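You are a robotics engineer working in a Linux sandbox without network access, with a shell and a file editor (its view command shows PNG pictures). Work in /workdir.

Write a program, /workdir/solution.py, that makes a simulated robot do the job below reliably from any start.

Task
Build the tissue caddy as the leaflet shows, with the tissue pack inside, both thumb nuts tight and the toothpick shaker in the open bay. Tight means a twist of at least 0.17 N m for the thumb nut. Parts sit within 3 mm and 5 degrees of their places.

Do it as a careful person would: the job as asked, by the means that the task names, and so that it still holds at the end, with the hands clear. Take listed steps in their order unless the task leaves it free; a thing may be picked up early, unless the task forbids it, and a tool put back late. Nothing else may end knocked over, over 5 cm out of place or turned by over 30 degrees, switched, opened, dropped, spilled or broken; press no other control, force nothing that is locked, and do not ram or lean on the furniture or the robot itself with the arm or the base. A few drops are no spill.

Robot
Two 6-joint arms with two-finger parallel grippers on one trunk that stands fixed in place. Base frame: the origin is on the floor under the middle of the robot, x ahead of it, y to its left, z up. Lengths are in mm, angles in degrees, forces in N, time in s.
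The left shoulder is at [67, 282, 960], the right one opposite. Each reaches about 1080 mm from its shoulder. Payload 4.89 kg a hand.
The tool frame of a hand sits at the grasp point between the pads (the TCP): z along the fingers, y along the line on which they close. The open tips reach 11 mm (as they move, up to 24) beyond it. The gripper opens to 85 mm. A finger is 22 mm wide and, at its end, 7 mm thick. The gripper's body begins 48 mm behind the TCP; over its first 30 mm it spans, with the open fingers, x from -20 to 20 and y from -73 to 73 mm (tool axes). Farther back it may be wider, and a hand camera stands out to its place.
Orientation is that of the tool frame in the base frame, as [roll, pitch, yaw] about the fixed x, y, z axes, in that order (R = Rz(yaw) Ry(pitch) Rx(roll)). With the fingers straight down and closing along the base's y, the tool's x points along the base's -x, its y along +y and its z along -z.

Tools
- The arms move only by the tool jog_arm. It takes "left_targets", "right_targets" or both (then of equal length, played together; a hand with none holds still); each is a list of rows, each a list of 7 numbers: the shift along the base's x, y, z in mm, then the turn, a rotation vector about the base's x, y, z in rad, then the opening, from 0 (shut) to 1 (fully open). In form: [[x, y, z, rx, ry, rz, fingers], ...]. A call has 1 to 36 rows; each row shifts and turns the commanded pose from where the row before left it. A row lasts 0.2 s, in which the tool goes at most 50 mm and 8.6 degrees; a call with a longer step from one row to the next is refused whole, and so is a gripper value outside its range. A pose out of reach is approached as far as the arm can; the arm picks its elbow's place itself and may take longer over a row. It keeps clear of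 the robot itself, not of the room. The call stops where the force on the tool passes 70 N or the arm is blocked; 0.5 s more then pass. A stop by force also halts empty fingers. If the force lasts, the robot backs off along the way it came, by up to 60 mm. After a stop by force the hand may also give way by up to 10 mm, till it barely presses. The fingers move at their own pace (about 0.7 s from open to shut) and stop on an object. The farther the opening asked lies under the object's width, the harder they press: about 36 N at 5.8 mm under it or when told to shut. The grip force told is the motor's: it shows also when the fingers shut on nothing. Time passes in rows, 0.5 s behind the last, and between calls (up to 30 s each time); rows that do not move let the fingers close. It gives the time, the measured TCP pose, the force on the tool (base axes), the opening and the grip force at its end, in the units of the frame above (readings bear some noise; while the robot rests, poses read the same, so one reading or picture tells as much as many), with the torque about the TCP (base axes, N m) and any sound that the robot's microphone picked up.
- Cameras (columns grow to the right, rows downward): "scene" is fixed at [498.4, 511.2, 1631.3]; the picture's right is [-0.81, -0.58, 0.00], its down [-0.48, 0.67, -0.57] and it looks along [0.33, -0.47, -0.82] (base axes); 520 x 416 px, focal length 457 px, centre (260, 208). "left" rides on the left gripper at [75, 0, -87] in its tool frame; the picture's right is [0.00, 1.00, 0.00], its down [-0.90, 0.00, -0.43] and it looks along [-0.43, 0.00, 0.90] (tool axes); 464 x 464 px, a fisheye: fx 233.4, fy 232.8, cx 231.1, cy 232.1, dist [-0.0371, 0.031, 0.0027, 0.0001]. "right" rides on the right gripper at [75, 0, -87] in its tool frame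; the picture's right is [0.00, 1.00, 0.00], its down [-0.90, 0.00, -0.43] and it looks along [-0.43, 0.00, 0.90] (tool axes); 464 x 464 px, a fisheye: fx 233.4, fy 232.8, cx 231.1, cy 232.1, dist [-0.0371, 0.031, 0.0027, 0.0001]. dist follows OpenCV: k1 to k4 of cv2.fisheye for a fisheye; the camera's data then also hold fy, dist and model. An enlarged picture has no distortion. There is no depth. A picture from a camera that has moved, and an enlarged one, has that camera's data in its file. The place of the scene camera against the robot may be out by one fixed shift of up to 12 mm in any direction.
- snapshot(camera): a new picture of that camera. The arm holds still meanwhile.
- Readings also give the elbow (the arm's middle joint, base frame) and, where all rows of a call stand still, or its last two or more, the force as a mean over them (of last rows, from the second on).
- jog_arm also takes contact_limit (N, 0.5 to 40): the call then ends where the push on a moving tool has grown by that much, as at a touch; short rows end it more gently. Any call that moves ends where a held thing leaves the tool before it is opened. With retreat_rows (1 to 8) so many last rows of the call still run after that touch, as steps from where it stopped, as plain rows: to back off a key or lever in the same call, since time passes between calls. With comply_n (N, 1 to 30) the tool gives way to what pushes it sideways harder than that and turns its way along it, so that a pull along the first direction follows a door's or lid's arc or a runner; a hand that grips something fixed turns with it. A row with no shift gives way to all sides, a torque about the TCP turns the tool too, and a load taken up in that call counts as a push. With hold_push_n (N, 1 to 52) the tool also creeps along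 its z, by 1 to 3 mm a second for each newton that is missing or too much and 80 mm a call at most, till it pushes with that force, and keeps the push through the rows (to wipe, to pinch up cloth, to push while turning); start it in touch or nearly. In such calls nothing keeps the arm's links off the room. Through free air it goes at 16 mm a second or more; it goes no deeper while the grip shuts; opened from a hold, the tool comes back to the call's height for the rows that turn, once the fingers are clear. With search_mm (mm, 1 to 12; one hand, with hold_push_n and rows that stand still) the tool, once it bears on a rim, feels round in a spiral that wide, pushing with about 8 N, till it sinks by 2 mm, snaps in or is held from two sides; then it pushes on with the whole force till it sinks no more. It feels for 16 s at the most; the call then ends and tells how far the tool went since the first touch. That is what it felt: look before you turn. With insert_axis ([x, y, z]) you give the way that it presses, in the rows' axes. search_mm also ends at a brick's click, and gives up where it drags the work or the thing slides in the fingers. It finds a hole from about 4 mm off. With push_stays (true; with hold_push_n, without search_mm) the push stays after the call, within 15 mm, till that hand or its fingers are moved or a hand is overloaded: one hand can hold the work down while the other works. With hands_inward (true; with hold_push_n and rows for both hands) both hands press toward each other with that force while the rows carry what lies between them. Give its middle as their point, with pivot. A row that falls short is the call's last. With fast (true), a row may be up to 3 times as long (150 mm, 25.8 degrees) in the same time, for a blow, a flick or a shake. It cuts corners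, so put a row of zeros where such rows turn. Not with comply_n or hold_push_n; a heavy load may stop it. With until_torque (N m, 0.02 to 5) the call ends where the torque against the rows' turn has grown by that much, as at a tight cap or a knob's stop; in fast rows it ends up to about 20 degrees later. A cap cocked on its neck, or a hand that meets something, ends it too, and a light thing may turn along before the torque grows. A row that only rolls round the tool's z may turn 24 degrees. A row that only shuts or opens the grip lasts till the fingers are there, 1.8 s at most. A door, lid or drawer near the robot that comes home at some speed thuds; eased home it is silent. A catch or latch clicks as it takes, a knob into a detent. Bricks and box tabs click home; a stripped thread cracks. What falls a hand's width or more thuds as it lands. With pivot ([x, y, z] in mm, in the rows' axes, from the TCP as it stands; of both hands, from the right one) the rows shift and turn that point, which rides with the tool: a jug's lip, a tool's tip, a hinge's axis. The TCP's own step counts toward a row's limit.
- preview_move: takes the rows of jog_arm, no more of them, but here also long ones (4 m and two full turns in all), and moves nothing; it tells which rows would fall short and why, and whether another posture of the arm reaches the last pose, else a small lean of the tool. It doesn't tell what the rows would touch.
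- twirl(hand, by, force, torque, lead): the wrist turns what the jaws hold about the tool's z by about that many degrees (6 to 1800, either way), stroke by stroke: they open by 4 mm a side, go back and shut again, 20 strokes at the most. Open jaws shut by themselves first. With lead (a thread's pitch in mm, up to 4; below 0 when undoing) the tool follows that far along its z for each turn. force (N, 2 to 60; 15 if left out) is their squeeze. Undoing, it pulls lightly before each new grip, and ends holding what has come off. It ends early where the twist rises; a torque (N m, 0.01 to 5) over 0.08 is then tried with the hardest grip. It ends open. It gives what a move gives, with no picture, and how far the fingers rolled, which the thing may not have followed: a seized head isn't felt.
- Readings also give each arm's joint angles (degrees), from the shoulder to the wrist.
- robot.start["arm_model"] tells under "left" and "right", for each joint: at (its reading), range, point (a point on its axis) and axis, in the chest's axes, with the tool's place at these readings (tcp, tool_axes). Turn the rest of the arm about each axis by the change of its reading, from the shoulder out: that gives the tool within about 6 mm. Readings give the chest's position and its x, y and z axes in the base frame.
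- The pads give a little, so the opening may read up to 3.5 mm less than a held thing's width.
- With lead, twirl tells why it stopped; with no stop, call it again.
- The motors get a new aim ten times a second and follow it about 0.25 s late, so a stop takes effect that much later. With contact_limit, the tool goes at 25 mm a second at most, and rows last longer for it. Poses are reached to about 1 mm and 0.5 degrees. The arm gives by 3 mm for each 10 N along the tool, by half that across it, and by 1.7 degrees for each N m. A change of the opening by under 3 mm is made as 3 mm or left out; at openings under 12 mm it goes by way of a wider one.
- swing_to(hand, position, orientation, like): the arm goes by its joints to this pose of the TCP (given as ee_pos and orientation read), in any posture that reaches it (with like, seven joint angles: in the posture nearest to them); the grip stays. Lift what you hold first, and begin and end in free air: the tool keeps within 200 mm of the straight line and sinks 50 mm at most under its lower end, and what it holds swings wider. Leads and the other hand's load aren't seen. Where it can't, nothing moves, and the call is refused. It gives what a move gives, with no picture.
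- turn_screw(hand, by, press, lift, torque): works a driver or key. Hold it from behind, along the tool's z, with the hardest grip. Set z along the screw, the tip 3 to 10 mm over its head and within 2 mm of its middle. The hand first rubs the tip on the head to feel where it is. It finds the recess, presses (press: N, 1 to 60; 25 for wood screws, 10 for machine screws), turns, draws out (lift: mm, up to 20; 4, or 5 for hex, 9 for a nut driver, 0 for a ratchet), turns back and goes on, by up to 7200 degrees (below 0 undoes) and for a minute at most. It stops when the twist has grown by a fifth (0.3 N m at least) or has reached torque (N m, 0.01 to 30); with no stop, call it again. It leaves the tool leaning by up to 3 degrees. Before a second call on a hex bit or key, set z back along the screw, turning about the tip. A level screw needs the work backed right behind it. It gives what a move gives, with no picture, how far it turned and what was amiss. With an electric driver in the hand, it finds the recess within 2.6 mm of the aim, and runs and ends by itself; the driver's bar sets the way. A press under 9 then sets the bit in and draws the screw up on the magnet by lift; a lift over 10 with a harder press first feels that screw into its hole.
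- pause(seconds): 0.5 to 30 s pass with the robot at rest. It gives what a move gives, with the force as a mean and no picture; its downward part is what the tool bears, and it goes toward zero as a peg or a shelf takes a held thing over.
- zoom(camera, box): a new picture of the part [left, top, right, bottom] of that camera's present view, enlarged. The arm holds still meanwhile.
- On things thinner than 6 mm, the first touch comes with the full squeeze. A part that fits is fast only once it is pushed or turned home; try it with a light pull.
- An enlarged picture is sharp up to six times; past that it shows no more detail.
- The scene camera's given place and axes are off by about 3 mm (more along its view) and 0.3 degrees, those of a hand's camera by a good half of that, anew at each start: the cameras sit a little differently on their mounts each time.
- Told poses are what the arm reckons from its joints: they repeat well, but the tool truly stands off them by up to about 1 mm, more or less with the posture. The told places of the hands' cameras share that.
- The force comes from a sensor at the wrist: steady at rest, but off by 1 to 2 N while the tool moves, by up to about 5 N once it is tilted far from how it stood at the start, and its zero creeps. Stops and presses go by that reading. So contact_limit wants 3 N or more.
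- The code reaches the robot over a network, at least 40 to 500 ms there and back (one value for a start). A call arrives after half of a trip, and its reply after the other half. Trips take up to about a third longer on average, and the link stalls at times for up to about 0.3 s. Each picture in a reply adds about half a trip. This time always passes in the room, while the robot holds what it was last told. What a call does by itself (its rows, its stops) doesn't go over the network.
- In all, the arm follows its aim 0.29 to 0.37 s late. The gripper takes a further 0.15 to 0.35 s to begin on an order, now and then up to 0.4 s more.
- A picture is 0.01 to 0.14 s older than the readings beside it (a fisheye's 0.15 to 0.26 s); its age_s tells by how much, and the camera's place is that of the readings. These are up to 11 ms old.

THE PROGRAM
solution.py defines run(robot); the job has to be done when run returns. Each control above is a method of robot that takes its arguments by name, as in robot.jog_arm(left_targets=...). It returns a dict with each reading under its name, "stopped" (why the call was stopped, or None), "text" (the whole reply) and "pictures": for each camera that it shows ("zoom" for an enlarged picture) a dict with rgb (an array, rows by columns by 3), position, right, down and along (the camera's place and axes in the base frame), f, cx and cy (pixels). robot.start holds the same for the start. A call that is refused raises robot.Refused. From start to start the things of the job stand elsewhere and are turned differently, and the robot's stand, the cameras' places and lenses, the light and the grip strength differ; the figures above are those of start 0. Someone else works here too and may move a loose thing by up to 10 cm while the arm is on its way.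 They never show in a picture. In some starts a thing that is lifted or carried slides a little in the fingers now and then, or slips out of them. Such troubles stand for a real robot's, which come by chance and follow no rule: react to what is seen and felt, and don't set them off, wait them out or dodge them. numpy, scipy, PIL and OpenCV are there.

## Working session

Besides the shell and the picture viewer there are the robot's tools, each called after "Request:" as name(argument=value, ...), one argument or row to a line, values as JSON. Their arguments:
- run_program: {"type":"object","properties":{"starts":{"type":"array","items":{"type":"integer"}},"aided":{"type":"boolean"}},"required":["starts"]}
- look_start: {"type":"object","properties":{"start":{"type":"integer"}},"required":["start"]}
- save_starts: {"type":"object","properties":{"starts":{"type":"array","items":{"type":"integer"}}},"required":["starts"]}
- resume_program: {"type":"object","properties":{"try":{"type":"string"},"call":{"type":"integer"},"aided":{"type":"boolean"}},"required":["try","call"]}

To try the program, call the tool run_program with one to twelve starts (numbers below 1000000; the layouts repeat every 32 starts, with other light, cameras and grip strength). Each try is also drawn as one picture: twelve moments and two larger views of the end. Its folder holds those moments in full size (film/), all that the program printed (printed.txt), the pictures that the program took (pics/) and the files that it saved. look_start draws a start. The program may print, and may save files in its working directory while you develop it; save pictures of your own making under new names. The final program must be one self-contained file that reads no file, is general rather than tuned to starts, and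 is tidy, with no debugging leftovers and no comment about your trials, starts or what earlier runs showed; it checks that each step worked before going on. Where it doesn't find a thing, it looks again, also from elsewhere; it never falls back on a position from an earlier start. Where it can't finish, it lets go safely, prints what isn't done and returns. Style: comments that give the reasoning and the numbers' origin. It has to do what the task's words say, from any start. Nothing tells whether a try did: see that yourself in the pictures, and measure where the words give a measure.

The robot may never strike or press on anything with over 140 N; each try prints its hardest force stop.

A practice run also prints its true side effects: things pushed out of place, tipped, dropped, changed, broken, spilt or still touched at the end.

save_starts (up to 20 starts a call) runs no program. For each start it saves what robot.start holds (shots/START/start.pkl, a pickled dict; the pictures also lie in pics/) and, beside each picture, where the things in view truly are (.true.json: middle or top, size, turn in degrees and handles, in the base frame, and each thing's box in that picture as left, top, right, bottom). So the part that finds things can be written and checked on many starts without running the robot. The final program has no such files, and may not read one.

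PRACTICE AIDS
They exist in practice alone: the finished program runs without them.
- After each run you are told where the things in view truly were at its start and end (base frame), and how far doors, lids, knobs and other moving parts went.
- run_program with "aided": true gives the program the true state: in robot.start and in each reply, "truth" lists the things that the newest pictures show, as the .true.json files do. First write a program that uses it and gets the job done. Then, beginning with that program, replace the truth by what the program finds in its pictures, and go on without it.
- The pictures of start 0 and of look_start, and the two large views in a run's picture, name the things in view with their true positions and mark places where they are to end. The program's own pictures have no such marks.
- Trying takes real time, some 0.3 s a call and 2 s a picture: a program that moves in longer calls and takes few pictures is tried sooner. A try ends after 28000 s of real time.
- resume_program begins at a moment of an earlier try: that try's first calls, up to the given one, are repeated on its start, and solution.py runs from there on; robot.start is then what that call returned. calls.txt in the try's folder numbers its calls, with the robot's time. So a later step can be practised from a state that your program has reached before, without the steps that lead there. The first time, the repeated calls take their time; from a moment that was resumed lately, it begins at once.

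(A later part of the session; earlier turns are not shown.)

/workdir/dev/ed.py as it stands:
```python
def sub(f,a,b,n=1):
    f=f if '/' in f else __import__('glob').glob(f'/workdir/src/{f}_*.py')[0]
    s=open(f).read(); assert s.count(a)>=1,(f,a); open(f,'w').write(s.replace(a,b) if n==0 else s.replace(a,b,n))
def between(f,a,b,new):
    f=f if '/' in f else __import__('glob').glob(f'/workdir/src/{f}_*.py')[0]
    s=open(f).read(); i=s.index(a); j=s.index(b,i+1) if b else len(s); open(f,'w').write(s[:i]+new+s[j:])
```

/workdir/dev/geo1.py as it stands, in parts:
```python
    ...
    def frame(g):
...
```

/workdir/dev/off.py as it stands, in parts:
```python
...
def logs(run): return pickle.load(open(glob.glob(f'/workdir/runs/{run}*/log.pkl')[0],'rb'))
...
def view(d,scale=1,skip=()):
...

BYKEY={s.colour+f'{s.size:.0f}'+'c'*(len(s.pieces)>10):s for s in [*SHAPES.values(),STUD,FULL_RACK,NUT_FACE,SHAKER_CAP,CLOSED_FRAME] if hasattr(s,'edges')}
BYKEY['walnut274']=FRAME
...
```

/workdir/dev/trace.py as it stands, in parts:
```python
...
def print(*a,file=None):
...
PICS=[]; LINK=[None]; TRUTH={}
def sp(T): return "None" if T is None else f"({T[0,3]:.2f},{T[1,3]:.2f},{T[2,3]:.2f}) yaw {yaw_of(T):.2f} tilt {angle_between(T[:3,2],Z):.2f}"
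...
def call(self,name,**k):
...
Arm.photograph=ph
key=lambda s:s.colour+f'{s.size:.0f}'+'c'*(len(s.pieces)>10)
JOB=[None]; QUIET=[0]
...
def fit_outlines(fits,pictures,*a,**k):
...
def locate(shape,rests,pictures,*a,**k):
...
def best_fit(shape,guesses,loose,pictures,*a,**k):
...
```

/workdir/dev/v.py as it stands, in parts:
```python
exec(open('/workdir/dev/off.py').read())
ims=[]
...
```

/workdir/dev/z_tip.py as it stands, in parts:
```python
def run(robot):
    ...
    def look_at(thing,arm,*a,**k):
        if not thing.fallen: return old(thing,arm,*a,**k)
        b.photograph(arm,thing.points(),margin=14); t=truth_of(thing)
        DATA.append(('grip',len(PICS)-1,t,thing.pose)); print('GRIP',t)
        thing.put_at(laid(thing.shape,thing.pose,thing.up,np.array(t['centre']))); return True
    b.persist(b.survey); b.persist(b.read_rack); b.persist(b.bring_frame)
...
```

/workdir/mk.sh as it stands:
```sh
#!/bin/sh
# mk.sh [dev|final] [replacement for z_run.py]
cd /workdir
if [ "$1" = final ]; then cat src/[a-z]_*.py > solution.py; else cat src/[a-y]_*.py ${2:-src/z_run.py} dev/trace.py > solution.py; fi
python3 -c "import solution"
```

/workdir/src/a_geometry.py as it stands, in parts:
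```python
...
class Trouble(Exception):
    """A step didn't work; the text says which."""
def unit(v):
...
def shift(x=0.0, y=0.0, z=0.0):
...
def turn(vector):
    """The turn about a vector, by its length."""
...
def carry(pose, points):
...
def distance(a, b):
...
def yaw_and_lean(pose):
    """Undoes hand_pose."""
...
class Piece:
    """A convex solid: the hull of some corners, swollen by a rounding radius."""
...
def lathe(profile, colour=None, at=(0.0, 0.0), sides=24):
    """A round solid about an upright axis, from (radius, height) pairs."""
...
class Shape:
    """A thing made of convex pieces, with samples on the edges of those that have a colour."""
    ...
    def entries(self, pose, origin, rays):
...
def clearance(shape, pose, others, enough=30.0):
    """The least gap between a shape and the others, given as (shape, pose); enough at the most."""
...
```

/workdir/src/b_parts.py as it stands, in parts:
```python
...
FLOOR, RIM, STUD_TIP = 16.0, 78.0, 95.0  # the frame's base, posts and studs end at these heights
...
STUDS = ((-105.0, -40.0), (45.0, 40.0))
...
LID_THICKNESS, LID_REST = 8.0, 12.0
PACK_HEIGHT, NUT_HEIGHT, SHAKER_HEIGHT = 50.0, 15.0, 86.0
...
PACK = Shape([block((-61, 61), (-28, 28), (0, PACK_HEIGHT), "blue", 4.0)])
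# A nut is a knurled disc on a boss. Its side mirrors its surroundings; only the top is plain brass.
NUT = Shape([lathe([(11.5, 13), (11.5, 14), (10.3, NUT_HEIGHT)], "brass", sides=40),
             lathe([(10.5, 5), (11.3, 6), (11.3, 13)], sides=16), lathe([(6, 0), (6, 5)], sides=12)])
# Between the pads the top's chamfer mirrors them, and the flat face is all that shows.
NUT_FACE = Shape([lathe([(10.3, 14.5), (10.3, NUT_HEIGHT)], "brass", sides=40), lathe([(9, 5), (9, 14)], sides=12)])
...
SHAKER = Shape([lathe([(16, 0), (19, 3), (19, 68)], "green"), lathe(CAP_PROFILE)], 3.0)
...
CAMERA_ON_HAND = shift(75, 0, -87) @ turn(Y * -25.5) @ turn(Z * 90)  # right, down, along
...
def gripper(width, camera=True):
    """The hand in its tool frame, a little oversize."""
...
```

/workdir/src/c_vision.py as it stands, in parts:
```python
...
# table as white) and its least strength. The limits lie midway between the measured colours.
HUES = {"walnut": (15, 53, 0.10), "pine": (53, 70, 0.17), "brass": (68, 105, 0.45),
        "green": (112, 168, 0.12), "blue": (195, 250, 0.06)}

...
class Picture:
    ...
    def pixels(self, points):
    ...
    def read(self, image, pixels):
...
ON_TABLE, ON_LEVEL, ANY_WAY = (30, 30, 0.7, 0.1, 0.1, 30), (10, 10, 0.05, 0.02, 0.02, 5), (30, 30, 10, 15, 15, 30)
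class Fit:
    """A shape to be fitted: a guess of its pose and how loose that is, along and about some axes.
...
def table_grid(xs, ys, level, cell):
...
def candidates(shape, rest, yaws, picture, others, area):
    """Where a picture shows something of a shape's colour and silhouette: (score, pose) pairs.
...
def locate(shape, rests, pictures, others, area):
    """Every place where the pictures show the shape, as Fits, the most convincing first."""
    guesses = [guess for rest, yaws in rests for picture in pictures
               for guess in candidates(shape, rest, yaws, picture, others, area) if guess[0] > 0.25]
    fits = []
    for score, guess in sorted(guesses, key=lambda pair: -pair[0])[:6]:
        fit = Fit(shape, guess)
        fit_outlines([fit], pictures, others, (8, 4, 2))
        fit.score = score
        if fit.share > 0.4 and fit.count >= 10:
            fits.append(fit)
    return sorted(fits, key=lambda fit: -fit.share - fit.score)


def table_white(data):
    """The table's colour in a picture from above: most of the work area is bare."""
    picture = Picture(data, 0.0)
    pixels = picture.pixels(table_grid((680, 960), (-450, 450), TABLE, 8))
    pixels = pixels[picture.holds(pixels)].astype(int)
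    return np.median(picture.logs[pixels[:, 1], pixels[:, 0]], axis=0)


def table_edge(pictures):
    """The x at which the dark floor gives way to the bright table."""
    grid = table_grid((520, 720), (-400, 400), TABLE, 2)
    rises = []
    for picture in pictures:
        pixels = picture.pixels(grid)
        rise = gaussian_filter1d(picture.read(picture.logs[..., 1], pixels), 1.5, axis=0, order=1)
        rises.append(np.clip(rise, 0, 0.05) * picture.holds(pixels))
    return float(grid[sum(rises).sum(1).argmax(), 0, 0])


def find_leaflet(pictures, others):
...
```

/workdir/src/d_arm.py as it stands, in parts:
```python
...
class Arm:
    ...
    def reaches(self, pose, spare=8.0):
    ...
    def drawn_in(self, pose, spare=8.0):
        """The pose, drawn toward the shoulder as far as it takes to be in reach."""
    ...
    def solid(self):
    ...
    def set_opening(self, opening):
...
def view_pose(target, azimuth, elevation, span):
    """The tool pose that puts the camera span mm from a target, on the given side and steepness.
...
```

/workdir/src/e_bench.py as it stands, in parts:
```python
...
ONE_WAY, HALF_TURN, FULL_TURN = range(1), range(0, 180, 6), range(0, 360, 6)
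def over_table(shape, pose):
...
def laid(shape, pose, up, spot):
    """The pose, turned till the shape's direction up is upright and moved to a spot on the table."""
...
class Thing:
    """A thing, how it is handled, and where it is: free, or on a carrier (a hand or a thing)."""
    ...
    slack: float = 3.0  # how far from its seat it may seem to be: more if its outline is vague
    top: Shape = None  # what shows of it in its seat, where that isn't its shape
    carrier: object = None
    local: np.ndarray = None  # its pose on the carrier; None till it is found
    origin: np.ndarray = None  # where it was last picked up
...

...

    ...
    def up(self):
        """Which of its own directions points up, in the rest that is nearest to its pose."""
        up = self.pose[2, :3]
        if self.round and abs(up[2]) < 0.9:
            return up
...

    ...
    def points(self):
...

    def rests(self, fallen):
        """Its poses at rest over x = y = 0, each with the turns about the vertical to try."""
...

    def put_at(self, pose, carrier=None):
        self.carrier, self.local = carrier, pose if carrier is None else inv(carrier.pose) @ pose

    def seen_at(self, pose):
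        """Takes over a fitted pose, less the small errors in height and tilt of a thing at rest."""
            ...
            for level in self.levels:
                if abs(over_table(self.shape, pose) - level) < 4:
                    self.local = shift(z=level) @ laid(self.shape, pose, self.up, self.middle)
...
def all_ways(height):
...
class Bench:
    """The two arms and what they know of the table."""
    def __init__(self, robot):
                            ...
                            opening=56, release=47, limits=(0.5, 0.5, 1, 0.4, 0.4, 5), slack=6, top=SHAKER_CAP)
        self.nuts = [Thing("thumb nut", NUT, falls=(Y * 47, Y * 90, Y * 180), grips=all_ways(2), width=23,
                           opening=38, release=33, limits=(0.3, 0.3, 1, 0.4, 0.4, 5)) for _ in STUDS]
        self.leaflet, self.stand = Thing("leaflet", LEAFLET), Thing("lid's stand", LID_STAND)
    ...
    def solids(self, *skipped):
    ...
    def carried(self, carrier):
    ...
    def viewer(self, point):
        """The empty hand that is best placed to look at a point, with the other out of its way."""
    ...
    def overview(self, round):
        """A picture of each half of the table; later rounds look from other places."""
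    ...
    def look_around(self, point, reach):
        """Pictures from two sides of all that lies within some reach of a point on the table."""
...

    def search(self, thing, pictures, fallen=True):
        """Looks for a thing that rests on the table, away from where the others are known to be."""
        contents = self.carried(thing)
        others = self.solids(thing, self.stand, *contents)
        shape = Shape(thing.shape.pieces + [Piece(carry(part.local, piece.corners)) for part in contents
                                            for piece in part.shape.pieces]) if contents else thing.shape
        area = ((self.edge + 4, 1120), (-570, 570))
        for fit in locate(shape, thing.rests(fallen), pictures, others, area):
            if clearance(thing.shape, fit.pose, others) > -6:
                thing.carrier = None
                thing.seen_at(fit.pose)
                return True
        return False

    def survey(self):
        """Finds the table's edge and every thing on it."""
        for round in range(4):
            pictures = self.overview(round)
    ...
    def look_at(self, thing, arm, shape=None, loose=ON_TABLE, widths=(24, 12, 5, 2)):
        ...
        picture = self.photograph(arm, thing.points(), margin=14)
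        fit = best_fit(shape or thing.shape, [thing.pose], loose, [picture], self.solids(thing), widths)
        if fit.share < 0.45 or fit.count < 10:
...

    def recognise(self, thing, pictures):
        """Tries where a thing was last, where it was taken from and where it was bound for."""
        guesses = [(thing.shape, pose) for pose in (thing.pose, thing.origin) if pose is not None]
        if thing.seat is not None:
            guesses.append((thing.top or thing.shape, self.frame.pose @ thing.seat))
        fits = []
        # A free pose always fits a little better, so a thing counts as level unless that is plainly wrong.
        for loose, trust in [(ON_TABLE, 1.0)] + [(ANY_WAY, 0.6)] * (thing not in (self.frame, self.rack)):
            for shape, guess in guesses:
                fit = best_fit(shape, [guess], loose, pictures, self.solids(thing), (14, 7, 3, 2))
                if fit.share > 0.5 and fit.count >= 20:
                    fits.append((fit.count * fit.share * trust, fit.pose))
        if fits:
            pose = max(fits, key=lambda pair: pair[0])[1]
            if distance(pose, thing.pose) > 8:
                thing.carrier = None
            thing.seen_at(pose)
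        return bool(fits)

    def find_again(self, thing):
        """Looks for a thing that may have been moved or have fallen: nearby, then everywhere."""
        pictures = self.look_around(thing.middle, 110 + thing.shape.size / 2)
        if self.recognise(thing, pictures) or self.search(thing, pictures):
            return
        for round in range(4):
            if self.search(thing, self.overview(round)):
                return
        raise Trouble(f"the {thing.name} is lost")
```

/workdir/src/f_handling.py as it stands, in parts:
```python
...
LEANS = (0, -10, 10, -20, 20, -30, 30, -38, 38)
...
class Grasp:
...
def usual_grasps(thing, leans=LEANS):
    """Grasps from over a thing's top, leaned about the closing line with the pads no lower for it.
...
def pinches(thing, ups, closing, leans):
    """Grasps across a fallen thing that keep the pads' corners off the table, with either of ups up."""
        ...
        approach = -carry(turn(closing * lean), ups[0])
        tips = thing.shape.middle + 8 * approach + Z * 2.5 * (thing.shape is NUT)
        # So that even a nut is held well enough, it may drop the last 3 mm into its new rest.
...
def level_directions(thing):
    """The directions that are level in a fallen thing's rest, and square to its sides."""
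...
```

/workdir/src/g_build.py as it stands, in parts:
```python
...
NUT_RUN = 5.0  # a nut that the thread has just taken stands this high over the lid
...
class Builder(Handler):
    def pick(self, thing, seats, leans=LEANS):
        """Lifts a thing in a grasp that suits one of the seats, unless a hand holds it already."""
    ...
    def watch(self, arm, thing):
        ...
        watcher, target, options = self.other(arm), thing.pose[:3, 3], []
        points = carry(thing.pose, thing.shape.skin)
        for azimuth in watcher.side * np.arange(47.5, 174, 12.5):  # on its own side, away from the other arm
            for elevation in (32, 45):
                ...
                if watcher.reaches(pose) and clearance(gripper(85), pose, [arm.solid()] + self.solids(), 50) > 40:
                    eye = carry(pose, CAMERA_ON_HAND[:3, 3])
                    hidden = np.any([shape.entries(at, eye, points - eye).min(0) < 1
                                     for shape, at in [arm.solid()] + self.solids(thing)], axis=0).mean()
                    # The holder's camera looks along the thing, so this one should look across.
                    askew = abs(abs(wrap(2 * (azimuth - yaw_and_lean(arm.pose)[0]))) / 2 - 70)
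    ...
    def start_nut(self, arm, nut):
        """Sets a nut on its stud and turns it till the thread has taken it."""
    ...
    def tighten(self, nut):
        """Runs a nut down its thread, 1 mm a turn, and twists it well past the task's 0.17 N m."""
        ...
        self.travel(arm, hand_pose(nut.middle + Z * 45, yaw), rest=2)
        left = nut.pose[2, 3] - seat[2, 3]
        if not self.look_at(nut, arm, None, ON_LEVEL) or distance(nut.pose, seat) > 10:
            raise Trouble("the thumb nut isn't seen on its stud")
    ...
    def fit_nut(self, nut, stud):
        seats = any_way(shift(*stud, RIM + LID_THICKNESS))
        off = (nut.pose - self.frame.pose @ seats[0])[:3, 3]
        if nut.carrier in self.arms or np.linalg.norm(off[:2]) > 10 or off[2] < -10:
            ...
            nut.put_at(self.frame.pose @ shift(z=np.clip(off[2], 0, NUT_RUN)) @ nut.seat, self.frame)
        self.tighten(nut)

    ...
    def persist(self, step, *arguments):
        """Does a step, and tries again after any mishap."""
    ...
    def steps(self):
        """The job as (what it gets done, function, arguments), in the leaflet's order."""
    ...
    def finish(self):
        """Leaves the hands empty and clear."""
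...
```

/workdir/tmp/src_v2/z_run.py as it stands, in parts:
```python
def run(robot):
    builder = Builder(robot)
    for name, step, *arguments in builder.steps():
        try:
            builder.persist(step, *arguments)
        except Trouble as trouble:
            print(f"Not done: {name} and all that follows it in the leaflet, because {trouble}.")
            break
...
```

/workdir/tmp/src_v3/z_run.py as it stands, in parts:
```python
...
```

View /workdir/tmp/a.png

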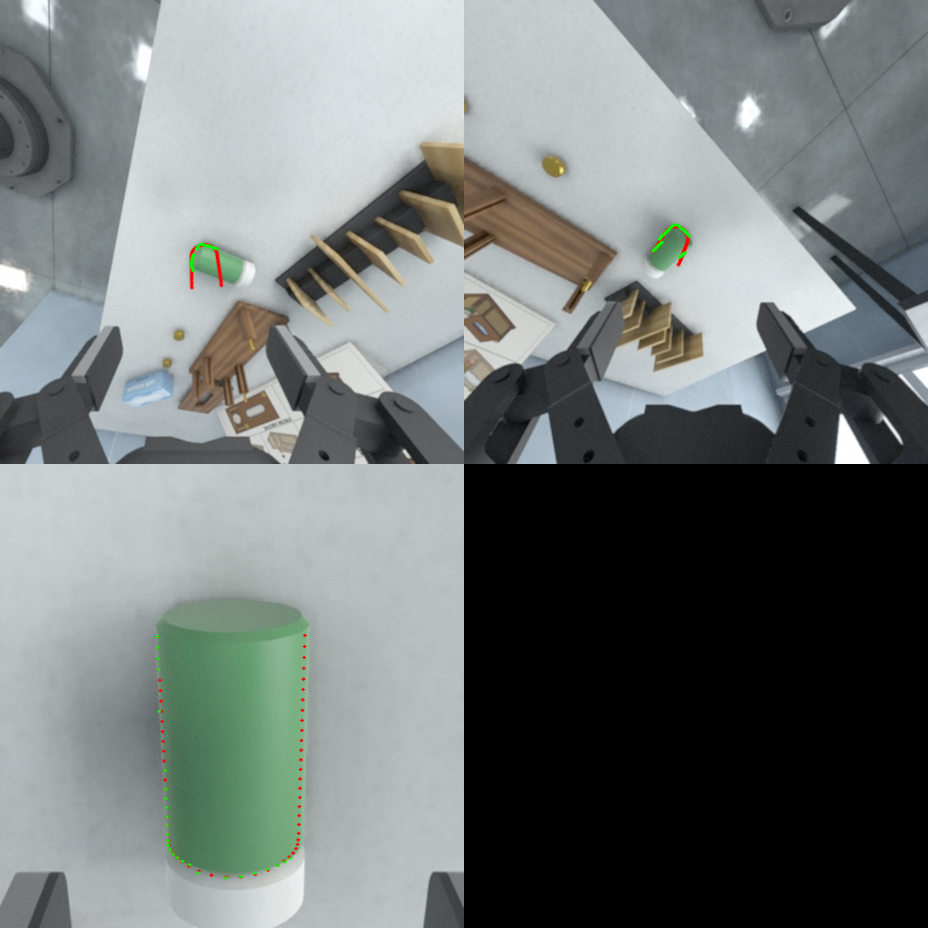

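```bash
cd /workdir && cat > tmp/e.py <<'EOF'
exec(open('/workdir/dev/ed.py').read())
between('b',"# A nut is a knurled","# Between the pads",'''# A nut is a disc on a boss. Its side mirrors its surroundings; only the top is sure to be plain brass.
DISC_PROFILE, BOSS_PROFILE = [(10.4, 3.9), (11.3, 4.8), (11.4, 13)], [(5.8, 0), (6.5, 0.7), (6.5, 4.5)]
TOP_PROFILE = [(11.5, 13), (11.5, 14), (10.3, NUT_HEIGHT)]
NUT = Shape([lathe(TOP_PROFILE, "brass", sides=40), lathe(DISC_PROFILE, sides=16), lathe(BOSS_PROFILE, sides=12)])
NUT_BODY = Shape([lathe(DISC_PROFILE + TOP_PROFILE, "dull brass"), lathe(BOSS_PROFILE, "dull brass", sides=16)])
''')
sub('b','[(10.4, 3.9), (11.3, 4.8), (11.4, 13)]','[(10.4, 3.9), (11.3, 4.8), (11.3, 13)]')
sub('b','lathe(DISC_PROFILE + TOP_PROFILE, "dull brass")','lathe(DISC_PROFILE[:2] + TOP_PROFILE[1:], "dull brass")')
sub('c','''"brass": (68, 105, 0.45),
        "green"''','''"brass": (68, 105, 0.45),
        "dull brass": (62, 110, 0.2), "green"''')
between('c','    guesses = [guess for rest, yaws','def table_white','''    fits = []
    for rest, yaws in rests:
        guesses = [guess for picture in pictures for guess in candidates(shape, rest, yaws, picture, others, area)]
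        for score, guess in sorted(guesses, key=lambda pair: -pair[0])[:6]:
            if score > 0.25:
                fit = Fit(shape, guess)
                fit_outlines([fit], pictures, others, (8, 4, 2))
                fit.score = score
                if fit.share > 0.4 and fit.count >= 10:
                    fits.append(fit)
    return sorted(fits, key=lambda fit: -fit.share - fit.score)


def right_way_round(shape, pose, pictures):
    """Checks what an outline leaves open: a nut's top is plain, and the shaker's cap is bright."""
    def brightness(points):
        return np.array([picture.read(picture.logs[..., 1], picture.pixels(points)) for picture in pictures])

    if shape is NUT_BODY and abs(pose[2, 2]) > 0.9:
        face = carry(pose, shape.middle) + table_grid((-6, 7), (-6, 7), NUT_HEIGHT / 2, 1).reshape(-1, 3)
        # The top's brightness varies by 0.1 at the most, that of the boss with its hole by 0.22 or more.
        return (brightness(face).std(axis=1).mean() < 0.16) == (pose[2, 2] > 0)
    if shape is SHAKER and abs(pose[2, 2]) < 0.5:
        at_cap, past_foot = brightness(carry(pose, [Z * 77, Z * -9]) + Z * 17).mean(axis=0)
        return at_cap > past_foot
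    return True


''')
sub('e','''    top: Shape = None  # what shows of it in its seat, where that isn't its shape
''','''    top: Shape = None  # what shows of it in its seat, where that isn't its shape
    body: Shape = None  # what shows of it when it may have fallen, likewise
''')
between('e','    def rests(self, fallen):','    def put_at','''    def rests(self, level, fallen=True):
        """Its poses at rest over x = y = 0, each with the turns about the vertical to try."""
        ways = [(np.zeros(3), self.yaws)]
        ways += [(fall, ONE_WAY if self.round and 180 in fall else FULL_TURN) for fall in self.falls if fallen]
        return [(shift(z=level) @ laid(self.shape, turn(fall), turn(fall)[2, :3], np.zeros(2)), yaws)
                for fall, yaws in ways]

''')
sub('e','- level) < 4:','- level) < 3:')
sub('e','''        self.nuts = [Thing("thumb nut", NUT, falls=(Y * 47, Y * 90, Y * 180), grips=all_ways(2), width=23,
                           opening=38, release=33, limits=(0.3, 0.3, 1, 0.4, 0.4, 5)) for _ in STUDS]''',
'''        # A nut may land on the table, the frame's base, the pack or the lid.
        self.nuts = [Thing("thumb nut", NUT, levels=(0, FLOOR, FLOOR + PACK_HEIGHT, RIM + LID_THICKNESS),
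                           falls=(Y * 44, Y * 84, Y * 180), grips=all_ways(2), width=23, opening=38, release=33,
                           limits=(0.3, 0.3, 1, 0.4, 0.4, 5), body=NUT_BODY) for _ in STUDS]''')
between('e','    def search(','    def survey','''    def search(self, thing, pictures, fallen=True):
        """Looks for a thing at rest, away from where the others are known to be."""
        contents, shape = self.carried(thing), fallen and thing.body or thing.shape
        others = self.solids(thing, self.stand, *contents)
        if contents:
            shape = Shape(shape.pieces + [Piece(carry(part.local, piece.corners)) for part in contents
                                          for piece in part.shape.pieces])
        rests = [rest for level in thing.levels[:None if fallen else 1] for rest in thing.rests(level, fallen)]
        for fit in locate(shape, rests, pictures, others, ((self.edge + 4, 1120), (-570, 570))):
            gap = clearance(thing.shape, fit.pose, others)
            if gap > -6 and (gap < 3 or over_table(thing.shape, fit.pose) < thing.levels[0] + 4):  # it can't float
                thing.carrier = None
                thing.seen_at(fit.pose)
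                return True
        return False

''')
sub('e','best_fit(shape or thing.shape, [thing.pose], loose, [picture]','best_fit(shape or thing.fallen and thing.body or thing.shape, [thing.pose], loose, [picture]')
between('e','    def recognise(',None,'''    def recognise(self, thing, pictures):
        """Tries where a thing was last, where it was taken from and where it was bound for."""
        guesses = [(thing.body or thing.shape, pose) for pose in (thing.pose, thing.origin) if pose is not None]
        if thing.seat is not None:
            guesses.append((thing.top or thing.shape, self.frame.pose @ thing.seat))
        fits = []
        # A free pose always fits a little better, so a thing counts as level unless that is plainly wrong.
        for loose, trust in [(ON_TABLE, 1.0)] + [(ANY_WAY, 0.6)] * (thing not in (self.frame, self.rack)):
            for shape, guess in guesses:
                fit = best_fit(shape, [guess], loose, pictures, self.solids(thing), (14, 7, 3, 2))
                if fit.share > 0.5 and fit.count >= 20:
                    fits.append((fit.count * fit.share * trust, fit.pose))
        if fits:
            pose = max(fits, key=lambda pair: pair[0])[1]
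            if distance(pose, thing.pose) > 8:
                thing.carrier = None
            thing.seen_at(pose)
        return bool(fits)

    def hidden_share(self, thing, pose, others):
        """How much of a thing the others hide from the camera of a hand at this pose."""
        eye = carry(pose, CAMERA_ON_HAND[:3, 3])
        rays = carry(thing.pose, thing.shape.skin) - eye
        return np.any([shape.entries(at, eye, rays).min(0) < 1 for shape, at in others], axis=0).mean()

    def close_views(self, thing):
        """Three close pictures of a thing, from sides as far apart as reach and sight allow."""
        arm, options, pictures = self.viewer(thing.middle), [], []
        for azimuth in range(0, 360, 30):
            for elevation in (55, 75):
                pose = arm.drawn_in(view_pose(thing.middle, azimuth, elevation, 290))
                if arm.reaches(pose, 2) and clearance(gripper(85), pose, self.solids()) > 20:
                    cost = 2 * self.hidden_share(thing, pose, self.solids(thing)) + elevation / 100
                    options.append((cost, unit(carry(pose, CAMERA_ON_HAND[:3, 3]) - thing.middle), pose))
        for _ in range(3 if options else 0):
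            _, side, pose = min(options, key=lambda option: option[0])
            options = [(cost + 3 * max(0, side @ other - 0.5), other, at) for cost, other, at in options]
            pictures.append(self.view(arm, pose, thing.points()))
        return pictures

    def examine(self, thing):
        """Tells from close pictures how a round thing has come to rest."""
        shape, pictures, fits = thing.body or thing.shape, self.close_views(thing), []
        level = min(thing.levels, key=lambda level: abs(level - over_table(shape, thing.pose)))
        coloured = (shape.edges[:, 0].min(0) + shape.edges[:, 0].max(0)) / 2  # this much has been found
        for rest, yaws in thing.rests(level):
            for yaw in range(0, 360, 360 if yaws == ONE_WAY else 45):
                guess = turn(Z * (math.degrees(math.atan2(*thing.pose[1::-1, 2])) + yaw)) @ rest
                guess = shift(*(carry(thing.pose, coloured) - carry(guess, coloured))[:2]) @ guess
                fit = best_fit(shape, [guess], ON_TABLE, pictures, self.solids(thing), (20, 10, 5, 3))
                if fit.share > 0.35 and right_way_round(shape, fit.pose, pictures):
                    fits.append(fit)
        if fits:
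            thing.seen_at(max(fits, key=lambda fit: fit.count * fit.share).pose)
        return bool(fits)

    def find_again(self, thing):
        """Looks for a thing that may have been moved or have fallen: nearby, then everywhere."""
        for round in range(5):
            pictures = self.overview(round - 1) if round else self.look_around(thing.middle, 110 + thing.shape.size / 2)
            for find in (self.recognise, self.search)[round > 0:]:
                if find(thing, pictures) and (not thing.round or self.near_seat(thing) or self.examine(thing)):
                    return
        raise Trouble(f"the {thing.name} is lost")

    def near_seat(self, thing):
        """Within 10 mm, a nut is on its stud and the shaker in its bay: there is no room beside them."""
        return thing.seat is not None and distance(thing.pose, self.frame.pose @ thing.seat) < 10


''')
sub('g','''                    eye = carry(pose, CAMERA_ON_HAND[:3, 3])
                    hidden = np.any([shape.entries(at, eye, points - eye).min(0) < 1
                                     for shape, at in [arm.solid()] + self.solids(thing)], axis=0).mean()
''','''                    hidden = self.hidden_share(thing, pose, [arm.solid()] + self.solids(thing))
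''')
sub('g','''        points = carry(thing.pose, thing.shape.skin)
''','')
between('g','        off = (nut.pose - self.frame.pose @ seats[0])','        self.tighten(nut)','''        if nut.carrier in self.arms or not self.near_seat(nut):
            self.start_nut(self.pick(nut, seats, leans=(0,)), nut)
''')
sub('g','''        left = nut.pose[2, 3] - seat[2, 3]
        if not self.look_at(nut, arm, None, ON_LEVEL) or distance(nut.pose, seat) > 10:''','''        left = np.clip(nut.pose[2, 3] - seat[2, 3], 0, NUT_RUN)
        if not (self.look_at(nut, arm, None, ON_LEVEL) and self.near_seat(nut)):''')
sub('f','''    if not thing.fallen:
        return usual_grasps(thing)
    return [grasp for closing in level_directions(thing) for grasp in pinches(thing, [thing.up], closing, LEANS)]
''','''    if thing.fallen:
        grasps = [grasp for closing in level_directions(thing) for grasp in pinches(thing, [thing.up], closing, LEANS)]
    else:
        grasps = usual_grasps(thing)
    # With the pads a little to one side, the hand also gets at a nut that lies against something.
    return grasps + [Grasp(grasp.pose @ shift(x=side), grasp.width, grasp.opening, grasp.cost + 40)
                     for grasp in grasps for side in (-5, 5) if thing.shape is NUT]
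''')
sub('f','Z * 2.5 * (thing.shape is NUT)','Z * 2 * (thing.shape is NUT)')
sub('f','''        if self.round and abs(up[2]) < 0.9:''','') if 0 else None
sub('dev/trace.py',"key=lambda s:s.colour","key=lambda s:s.colour.replace(' ','')")
sub('dev/off.py',"BYKEY={s.colour+","BYKEY={s.colour.replace(' ','')+")
sub('dev/off.py',"NUT_FACE,","NUT_FACE,NUT_BODY,")
EOF
python3 tmp/e.py; grep -n "sub('dev" dev/ed.py; cat >> dev/trace.py <<'EOF'
def quiet(cls,name,post):
    f=getattr(cls,name)
    def g(self,*a,**k):
        q=QUIET[0]; QUIET[0]=1
        try: r=f(self,*a,**k)
        finally: QUIET[0]=q
        if not q: post(self,a,r)
        return r
    setattr(cls,name,g)
quiet(Builder,'examine',lambda s,a,r:print('   examined',r,sp(a[0].pose),'p',len(PICS)-3))
quiet(Builder,'choose_tipping',lambda s,a,r:r and a[1] is a[0].local and print('   tipping',r[0].name,yaw_and_lean(a[0].pose@r[1].pose),'to',sp(r[2][-1])))
# injected slips: DROPS maps a thing's name to the travel calls' (count, share of rows)
DROPS={}
_tr=Bench.travel
def travel(self,arm,goal,rest=1):
    load=self.carried(arm); plan=load and DROPS.get(load[0].name)
    if plan and np.linalg.norm((goal-arm.pose)[:2,3])>60:
        share=plan.pop(0)
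        if share is not None:
            oj=arm.jog
            def cut(rows,**k):
                del arm.jog
                n=max(1,int(len(rows)*share)); keep=arm.opening; op=min(85,arm.width+16)
                R=[[*map(float,r),(keep if i<max(0,n-2) else op)/85 if keep>0 or i>=max(0,n-2) else 0.0] for i,r in enumerate(rows[:n+2][:36])]
                arm.link.call('jog_arm',**{arm.name+'_targets':R}); arm.link.call('pause',seconds=1); arm.set_opening(keep)
                print('INJECTED drop of',load[0].name,f'{share:.2f}',arm.pose[:3,3]); return 'the held thing left the tool'
            arm.jog=cut
    return _tr(self,arm,goal,rest)
Bench.travel=travel
EOF
cat > dev/z_drop.py <<'EOF'

def run(robot):
    builder = Builder(robot)
    rng=np.random.default_rng(int(robot.start['left_ee_pos'][0]*10))
    for name,n in WHAT.items(): DROPS[name]=[rng.uniform(.3,.95) if k else None for k in n]
    for name, step, *arguments in builder.steps():
        if SKIP and step==builder.fit and any(s in arguments[0].name for s in SKIP): continue
        try:
            builder.persist(step, *arguments)
        except Trouble as trouble:
            print(f"Not done: {name} and all that follows it in the leaflet, because {trouble}.")
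            break
    builder.finish()
EOF
(echo "WHAT={'thumb nut':[1,0,0,1,0,0,1],'shaker':[1,0,0,1]}; SKIP=['panel','pack']"; cat dev/z_drop.py) > tmp/z.py; ./mk.sh dev tmp/z.py
```

```text
(no output)
```

Request:
run_program(
  starts=[1,4,5,6,8,10],
  aided=true,
)

```text
start 1: the program ran to its end; ended at 471 s after 215 calls; force stops 0; side effects: tc shaker on the floor; picture: runs/024_start1/film.png
truly, at the start (base frame, mm): caddy frame middle [879.0, -28.0, 787.0], turned -86.0 degrees; cross panel middle [871.0, 187.0, 779.0], turned -24.0 degrees; cross panel middle [910.0, 275.0, 779.0], turned -24.0 degrees; cross panel middle [936.0, 333.0, 779.0], turned -24.0 degrees; long panel middle [949.0, 362.0, 779.0], turned -24.0 degrees; long panel middle [897.0, 246.0, 779.0], turned -24.0 degrees; short panel middle [884.0, 216.0, 779.0], turned -24.0 degrees; short panel middle [923.0, 304.0, 779.0], turned -24.0 degrees; tissue pack middle [787.0, -246.0, 765.0], turned -93.0 degrees; slotted lid middle [933.0, -326.0, 756.0], turned -58.0 degrees; toothpick shaker middle [751.0, -19.0, 783.0], turned 64.0 degrees; thumb nut middle [689.0, 90.0, 747.0], turned -146.0 degrees; thumb nut middle [985.0, 17.0, 747.0], turned 95.0 degrees; panel stand middle [910.0, 275.0, 753.0], turned -114.0 degrees
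truly, at the end (base frame, mm): caddy frame middle [879.0, -28.0, 787.0], turned -86.0 degrees; cross panel middle [871.0, 187.0, 779.0], turned -24.0 degrees; cross panel middle [910.0, 275.0, 779.0], turned -24.0 degrees; cross panel middle [936.0, 333.0, 779.0], turned -24.0 degrees; long panel middle [949.0, 362.0, 779.0], turned -24.0 degrees; long panel middle [897.0, 246.0, 779.0], turned -24.0 degrees; short panel middle [884.0, 216.0, 779.0], turned -24.0 degrees; short panel middle [923.0, 304.0, 779.0], turned -24.0 degrees; tissue pack middle [789.0, -246.0, 765.0], turned -95.0 degrees; slotted lid middle [933.0, -326.0, 756.0], turned -58.0 degrees; toothpick shaker middle [-69.0, 1193.0, 20.0], turned 121.0 degrees; thumb nut middle [689.0, 90.0, 747.0], turned -146.0 degrees; thumb nut middle [985.0, 17.0, 747.0], turned 95.0 degrees

start 4: the program ran to its end; ended at 483 s after 216 calls; force stops 0; side effects: tc shaker on the floor; picture: runs/024_start4/film.png
truly, at the start (base frame, mm): caddy frame middle [910.0, -130.0, 787.0], turned -125.0 degrees; cross panel middle [852.0, 71.0, 779.0], turned -4.0 degrees; cross panel middle [859.0, 167.0, 779.0], turned -4.0 degrees; cross panel middle [864.0, 231.0, 779.0], turned -4.0 degrees; long panel middle [866.0, 263.0, 779.0], turned -4.0 degrees; long panel middle [856.0, 135.0, 779.0], turned -4.0 degrees; short panel middle [854.0, 103.0, 779.0], turned -4.0 degrees; short panel middle [861.0, 199.0, 779.0], turned -4.0 degrees; tissue pack middle [758.0, -360.0, 765.0], turned -21.0 degrees; slotted lid middle [960.0, -388.0, 756.0], turned -61.0 degrees; toothpick shaker middle [706.0, -65.0, 783.0], turned 128.0 degrees; thumb nut middle [704.0, -194.0, 747.0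], turned -124.0 degrees; thumb nut middle [1000.0, 29.0, 747.0], turned -177.0 degrees; panel stand middle [859.0, 167.0, 753.0], turned -94.0 degrees
truly, at the end (base frame, mm): caddy frame middle [910.0, -130.0, 787.0], turned -125.0 degrees; cross panel middle [852.0, 71.0, 779.0], turned -4.0 degrees; cross panel middle [859.0, 167.0, 779.0], turned -4.0 degrees; cross panel middle [864.0, 231.0, 779.0], turned -4.0 degrees; long panel middle [866.0, 263.0, 779.0], turned -4.0 degrees; long panel middle [856.0, 135.0, 779.0], turned -4.0 degrees; short panel middle [854.0, 103.0, 779.0], turned -4.0 degrees; short panel middle [861.0, 199.0, 779.0], turned -4.0 degrees; tissue pack middle [758.0, -360.0, 765.0], turned -21.0 degrees; slotted lid middle [960.0, -388.0, 756.0], turned -61.0 degrees; toothpick shaker middle [275.0, 208.0, 20.0], turned -94.0 degrees; thumb nut middle [704.0, -194.0, 747.0], turned -124.0 degrees; thumb nut middle [1000.0, 29.0, 747.0], turned -177.0 degrees

start 5: the program ran to its end; ended at 828 s after 235 calls; force stops 0; side effects: none; picture: runs/024_start5/film.png
truly, at the start (base frame, mm): caddy frame middle [811.0, -102.0, 787.0], turned -175.0 degrees; cross panel middle [802.0, 86.0, 779.0], turned 9.0 degrees; cross panel middle [787.0, 181.0, 779.0], turned 9.0 degrees; cross panel middle [777.0, 244.0, 779.0], turned 9.0 degrees; long panel middle [772.0, 276.0, 779.0], turned 9.0 degrees; long panel middle [792.0, 149.0, 779.0], turned 9.0 degrees; short panel middle [797.0, 118.0, 779.0], turned 9.0 degrees; short panel middle [782.0, 212.0, 779.0], turned 9.0 degrees; tissue pack middle [733.0, -321.0, 765.0], turned -42.0 degrees; slotted lid middle [892.0, -280.0, 756.0], turned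 -89.0 degrees; toothpick shaker middle [953.0, 264.0, 783.0], turned 91.0 degrees; thumb nut middle [794.0, 17.0, 747.0], turned 115.0 degrees; thumb nut middle [650.0, -208.0, 747.0], turned -87.0 degrees; panel stand middle [787.0, 181.0, 753.0], turned -81.0 degrees
truly, at the end (base frame, mm): caddy frame middle [703.0, -50.0, 787.0], turned 111.0 degrees; cross panel middle [802.0, 86.0, 779.0], turned 9.0 degrees; cross panel middle [787.0, 181.0, 779.0], turned 9.0 degrees; cross panel middle [777.0, 244.0, 779.0], turned 9.0 degrees; long panel middle [772.0, 276.0, 779.0], turned 9.0 degrees; long panel middle [792.0, 149.0, 779.0], turned 9.0 degrees; short panel middle [797.0, 118.0, 779.0], turned 9.0 degrees; short panel middle [782.0, 212.0, 779.0], turned 9.0 degrees; tissue pack middle [733.0, -321.0, 765.0], turned -42.0 degrees; slotted lid middle [714.0, -77.0, 822.0], turned -69.0 degrees; toothpick shaker middle [676.0, 20.0, 799.0], turned 151.0 degrees; thumb nut middle [649.0, -22.0, 833.0], turned -143.0 degrees; thumb nut middle [778.0, -133.0, 833.0], turned 94.0 degrees; panel stand middle [787.0, 181.0, 753.0], turned -81.0 degrees

start 6: the program ran to its end; ended at 1378 s after 479 calls; force stops 0; side effects: tc shaker on the floor; picture: runs/024_start6/film.png
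truly, at the start (base frame, mm): caddy frame middle [880.0, -64.0, 787.0], turned -91.0 degrees; cross panel middle [907.0, 143.0, 779.0], turned -2.0 degrees; cross panel middle [911.0, 239.0, 779.0], turned -2.0 degrees; cross panel middle [913.0, 303.0, 779.0], turned -2.0 degrees; long panel middle [914.0, 335.0, 779.0], turned -2.0 degrees; long panel middle [910.0, 207.0, 779.0], turned -2.0 degrees; short panel middle [909.0, 175.0, 779.0], turned -2.0 degrees; short panel middle [912.0, 271.0, 779.0], turned -2.0 degrees; tissue pack middle [736.0, -49.0, 765.0], turned 58.0 degrees; slotted lid middle [881.0, -355.0, 756.0], turned -120.0 degrees; toothpick shaker middle [653.0, -205.0, 783.0], turned 18.0 degrees; thumb nut middle [671.0, 125.0, 747.0], turned -155.0 degrees; thumb nut middle [983.0, -195.0, 747.0], turned 70.0 degrees; lid rest middle [881.0, -355.0, 746.0], turned -120.0 degrees; panel stand middle [911.0, 239.0, 753.0], turned -92.0 degrees
truly, at the end (base frame, mm): caddy frame middle [742.0, -21.0, 787.0], turned -128.0 degrees; cross panel middle [907.0, 143.0, 779.0], turned -2.0 degrees; cross panel middle [911.0, 239.0, 779.0], turned -2.0 degrees; cross panel middle [913.0, 303.0, 779.0], turned -2.0 degrees; long panel middle [914.0, 335.0, 779.0], turned -2.0 degrees; long panel middle [910.0, 207.0, 779.0], turned -2.0 degrees; short panel middle [909.0, 175.0, 779.0], turned -2.0 degrees; short panel middle [912.0, 271.0, 779.0], turned -2.0 degrees; tissue pack middle [678.0, -341.0, 765.0], turned 27.0 degrees; slotted lid middle [761.0, 3.0, 822.0], turned -128.0 degrees; toothpick shaker middle [286.0, -54.0, 20.0], turned -113.0 degrees; thumb nut middle [776.0, 86.0, 833.0], turned 32.0 degrees; thumb nut middle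 [745.0, -82.0, 833.0], turned -102.0 degrees; lid rest middle [881.0, -355.0, 746.0], turned -120.0 degrees

start 8: the program ran to its end; ended at 468 s after 216 calls; force stops 0; side effects: tc shaker on the floor; picture: runs/024_start8/film.png
truly, at the start (base frame, mm): caddy frame middle [978.0, -121.0, 787.0], turned -98.0 degrees; cross panel middle [736.0, 73.0, 779.0], turned -10.0 degrees; cross panel middle [751.0, 168.0, 779.0], turned -10.0 degrees; cross panel middle [762.0, 231.0, 779.0], turned -10.0 degrees; long panel middle [767.0, 263.0, 779.0], turned -10.0 degrees; long panel middle [746.0, 137.0, 779.0], turned -10.0 degrees; short panel middle [741.0, 105.0, 779.0], turned -10.0 degrees; short panel middle [757.0, 200.0, 779.0], turned -10.0 degrees; tissue pack middle [816.0, -324.0, 765.0], turned -71.0 degrees; slotted lid middle [951.0, -363.0, 756.0], turned -102.0 degrees; toothpick shaker middle [791.0, -63.0, 783.0], turned 62.0 degrees; thumb nut middle [856.0, 100.0, 747.0], turned -171.0 degrees; thumb nut middle [755.0, -426.0, 747.0], turned -66.0 degrees; panel stand middle [751.0, 168.0, 753.0], turned -100.0 degrees
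truly, at the end (base frame, mm): caddy frame middle [978.0, -121.0, 787.0], turned -98.0 degrees; cross panel middle [736.0, 73.0, 779.0], turned -10.0 degrees; cross panel middle [751.0, 168.0, 779.0], turned -10.0 degrees; cross panel middle [762.0, 231.0, 779.0], turned -10.0 degrees; long panel middle [767.0, 263.0, 779.0], turned -10.0 degrees; long panel middle [746.0, 137.0, 779.0], turned -10.0 degrees; short panel middle [741.0, 105.0, 779.0], turned -10.0 degrees; short panel middle [757.0, 200.0, 779.0], turned -10.0 degrees; tissue pack middle [816.0, -324.0, 765.0], turned -71.0 degrees; slotted lid middle [951.0, -363.0, 756.0], turned -102.0 degrees; toothpick shaker middle [672.0, -500.0, 20.0], turned 150.0 degrees; thumb nut middle [856.0, 100.0, 747.0], turned -171.0 degrees; thumb nut middle [755.0, -426.0, 747.0], turned -66.0 degrees; panel stand middle [751.0, 168.0, 753.0], turned -100.0 degrees

start 10: the program ran to its end; ended at 556 s after 173 calls; force stops 0; side effects: none; picture: runs/024_start10/film.png
truly, at the start (base frame, mm): caddy frame middle [915.0, -84.0, 787.0], turned 93.0 degrees; cross panel middle [889.0, 128.0, 779.0], turned -13.0 degrees; cross panel middle [911.0, 221.0, 779.0], turned -13.0 degrees; cross panel middle [925.0, 284.0, 779.0], turned -13.0 degrees; long panel middle [932.0, 315.0, 779.0], turned -13.0 degrees; long panel middle [904.0, 190.0, 779.0], turned -13.0 degrees; short panel middle [896.0, 159.0, 779.0], turned -13.0 degrees; short panel middle [918.0, 253.0, 779.0], turned -13.0 degrees; tissue pack middle [660.0, -306.0, 765.0], turned -74.0 degrees; slotted lid middle [920.0, -365.0, 756.0], turned -83.0 degrees; toothpick shaker middle [764.0, -126.0, 783.0],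 turned -97.0 degrees; thumb nut middle [664.0, 222.0, 747.0], turned 1.0 degrees; thumb nut middle [641.0, -156.0, 747.0], turned -104.0 degrees; lid rest middle [920.0, -365.0, 746.0], turned -83.0 degrees; panel stand middle [911.0, 221.0, 753.0], turned -103.0 degrees
truly, at the end (base frame, mm): caddy frame middle [763.0, 55.0, 787.0], turned 102.0 degrees; cross panel middle [889.0, 128.0, 779.0], turned -13.0 degrees; cross panel middle [911.0, 221.0, 779.0], turned -13.0 degrees; cross panel middle [925.0, 284.0, 779.0], turned -13.0 degrees; long panel middle [932.0, 315.0, 779.0], turned -13.0 degrees; long panel middle [904.0, 190.0, 779.0], turned -13.0 degrees; short panel middle [896.0, 159.0, 779.0], turned -13.0 degrees; short panel middle [918.0, 253.0, 779.0], turned -13.0 degrees; tissue pack middle [660.0, -306.0, 765.0], turned -74.0 degrees; slotted lid middle [770.0, 25.0, 822.0], turned 102.0 degrees; toothpick shaker middle [764.0, -126.0, 783.0], turned -97.0 degrees; thumb nut middle [730.0, 131.0, 763.0], turned -34.0 degrees; thumb nut middle [641.0, -156.0, 747.0], turned -104.0 degrees
```

```bash
cd /workdir && ls && wc -l src/*.py && cat mk.sh && cat dev/sum.sh && ls runs | tail -20
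```

```text
dev
mk.sh
mont.py
pics
runs
shots
solution.py
src
start0
tmp
  187 src/a_geometry.py
   76 src/b_parts.py
  313 src/c_vision.py
  206 src/d_arm.py
  353 src/e_bench.py
  352 src/f_handling.py
  266 src/g_build.py
    9 src/z_run.py
 1762 total
#!/bin/sh
# mk.sh [dev|final] [replacement for z_run.py]
cd /workdir
if [ "$1" = final ]; then cat src/[a-z]_*.py > solution.py; else cat src/[a-y]_*.py ${2:-src/z_run.py} dev/trace.py > solution.py; fi
python3 -c "import solution"
#!/bin/sh
# sum.sh batch
for d in /workdir/runs/$1_start*; do echo "== $(basename $d) $(grep END $d/trace.txt)"; grep "trying again\|Not done\|Error\|!! truth\|heard\|left the tool" $d/trace.txt | cut -c1-${2:-150} | head -${3:-14}; done
022_start32
022_start33
022_start34
022_start35
022_start36
022_start39
022_start41
022_start43
023_start0
023_start11
023_start2
023_start3
023_start7
023_start9
024_start1
024_start10
024_start4
024_start5
024_start6
024_start8
```

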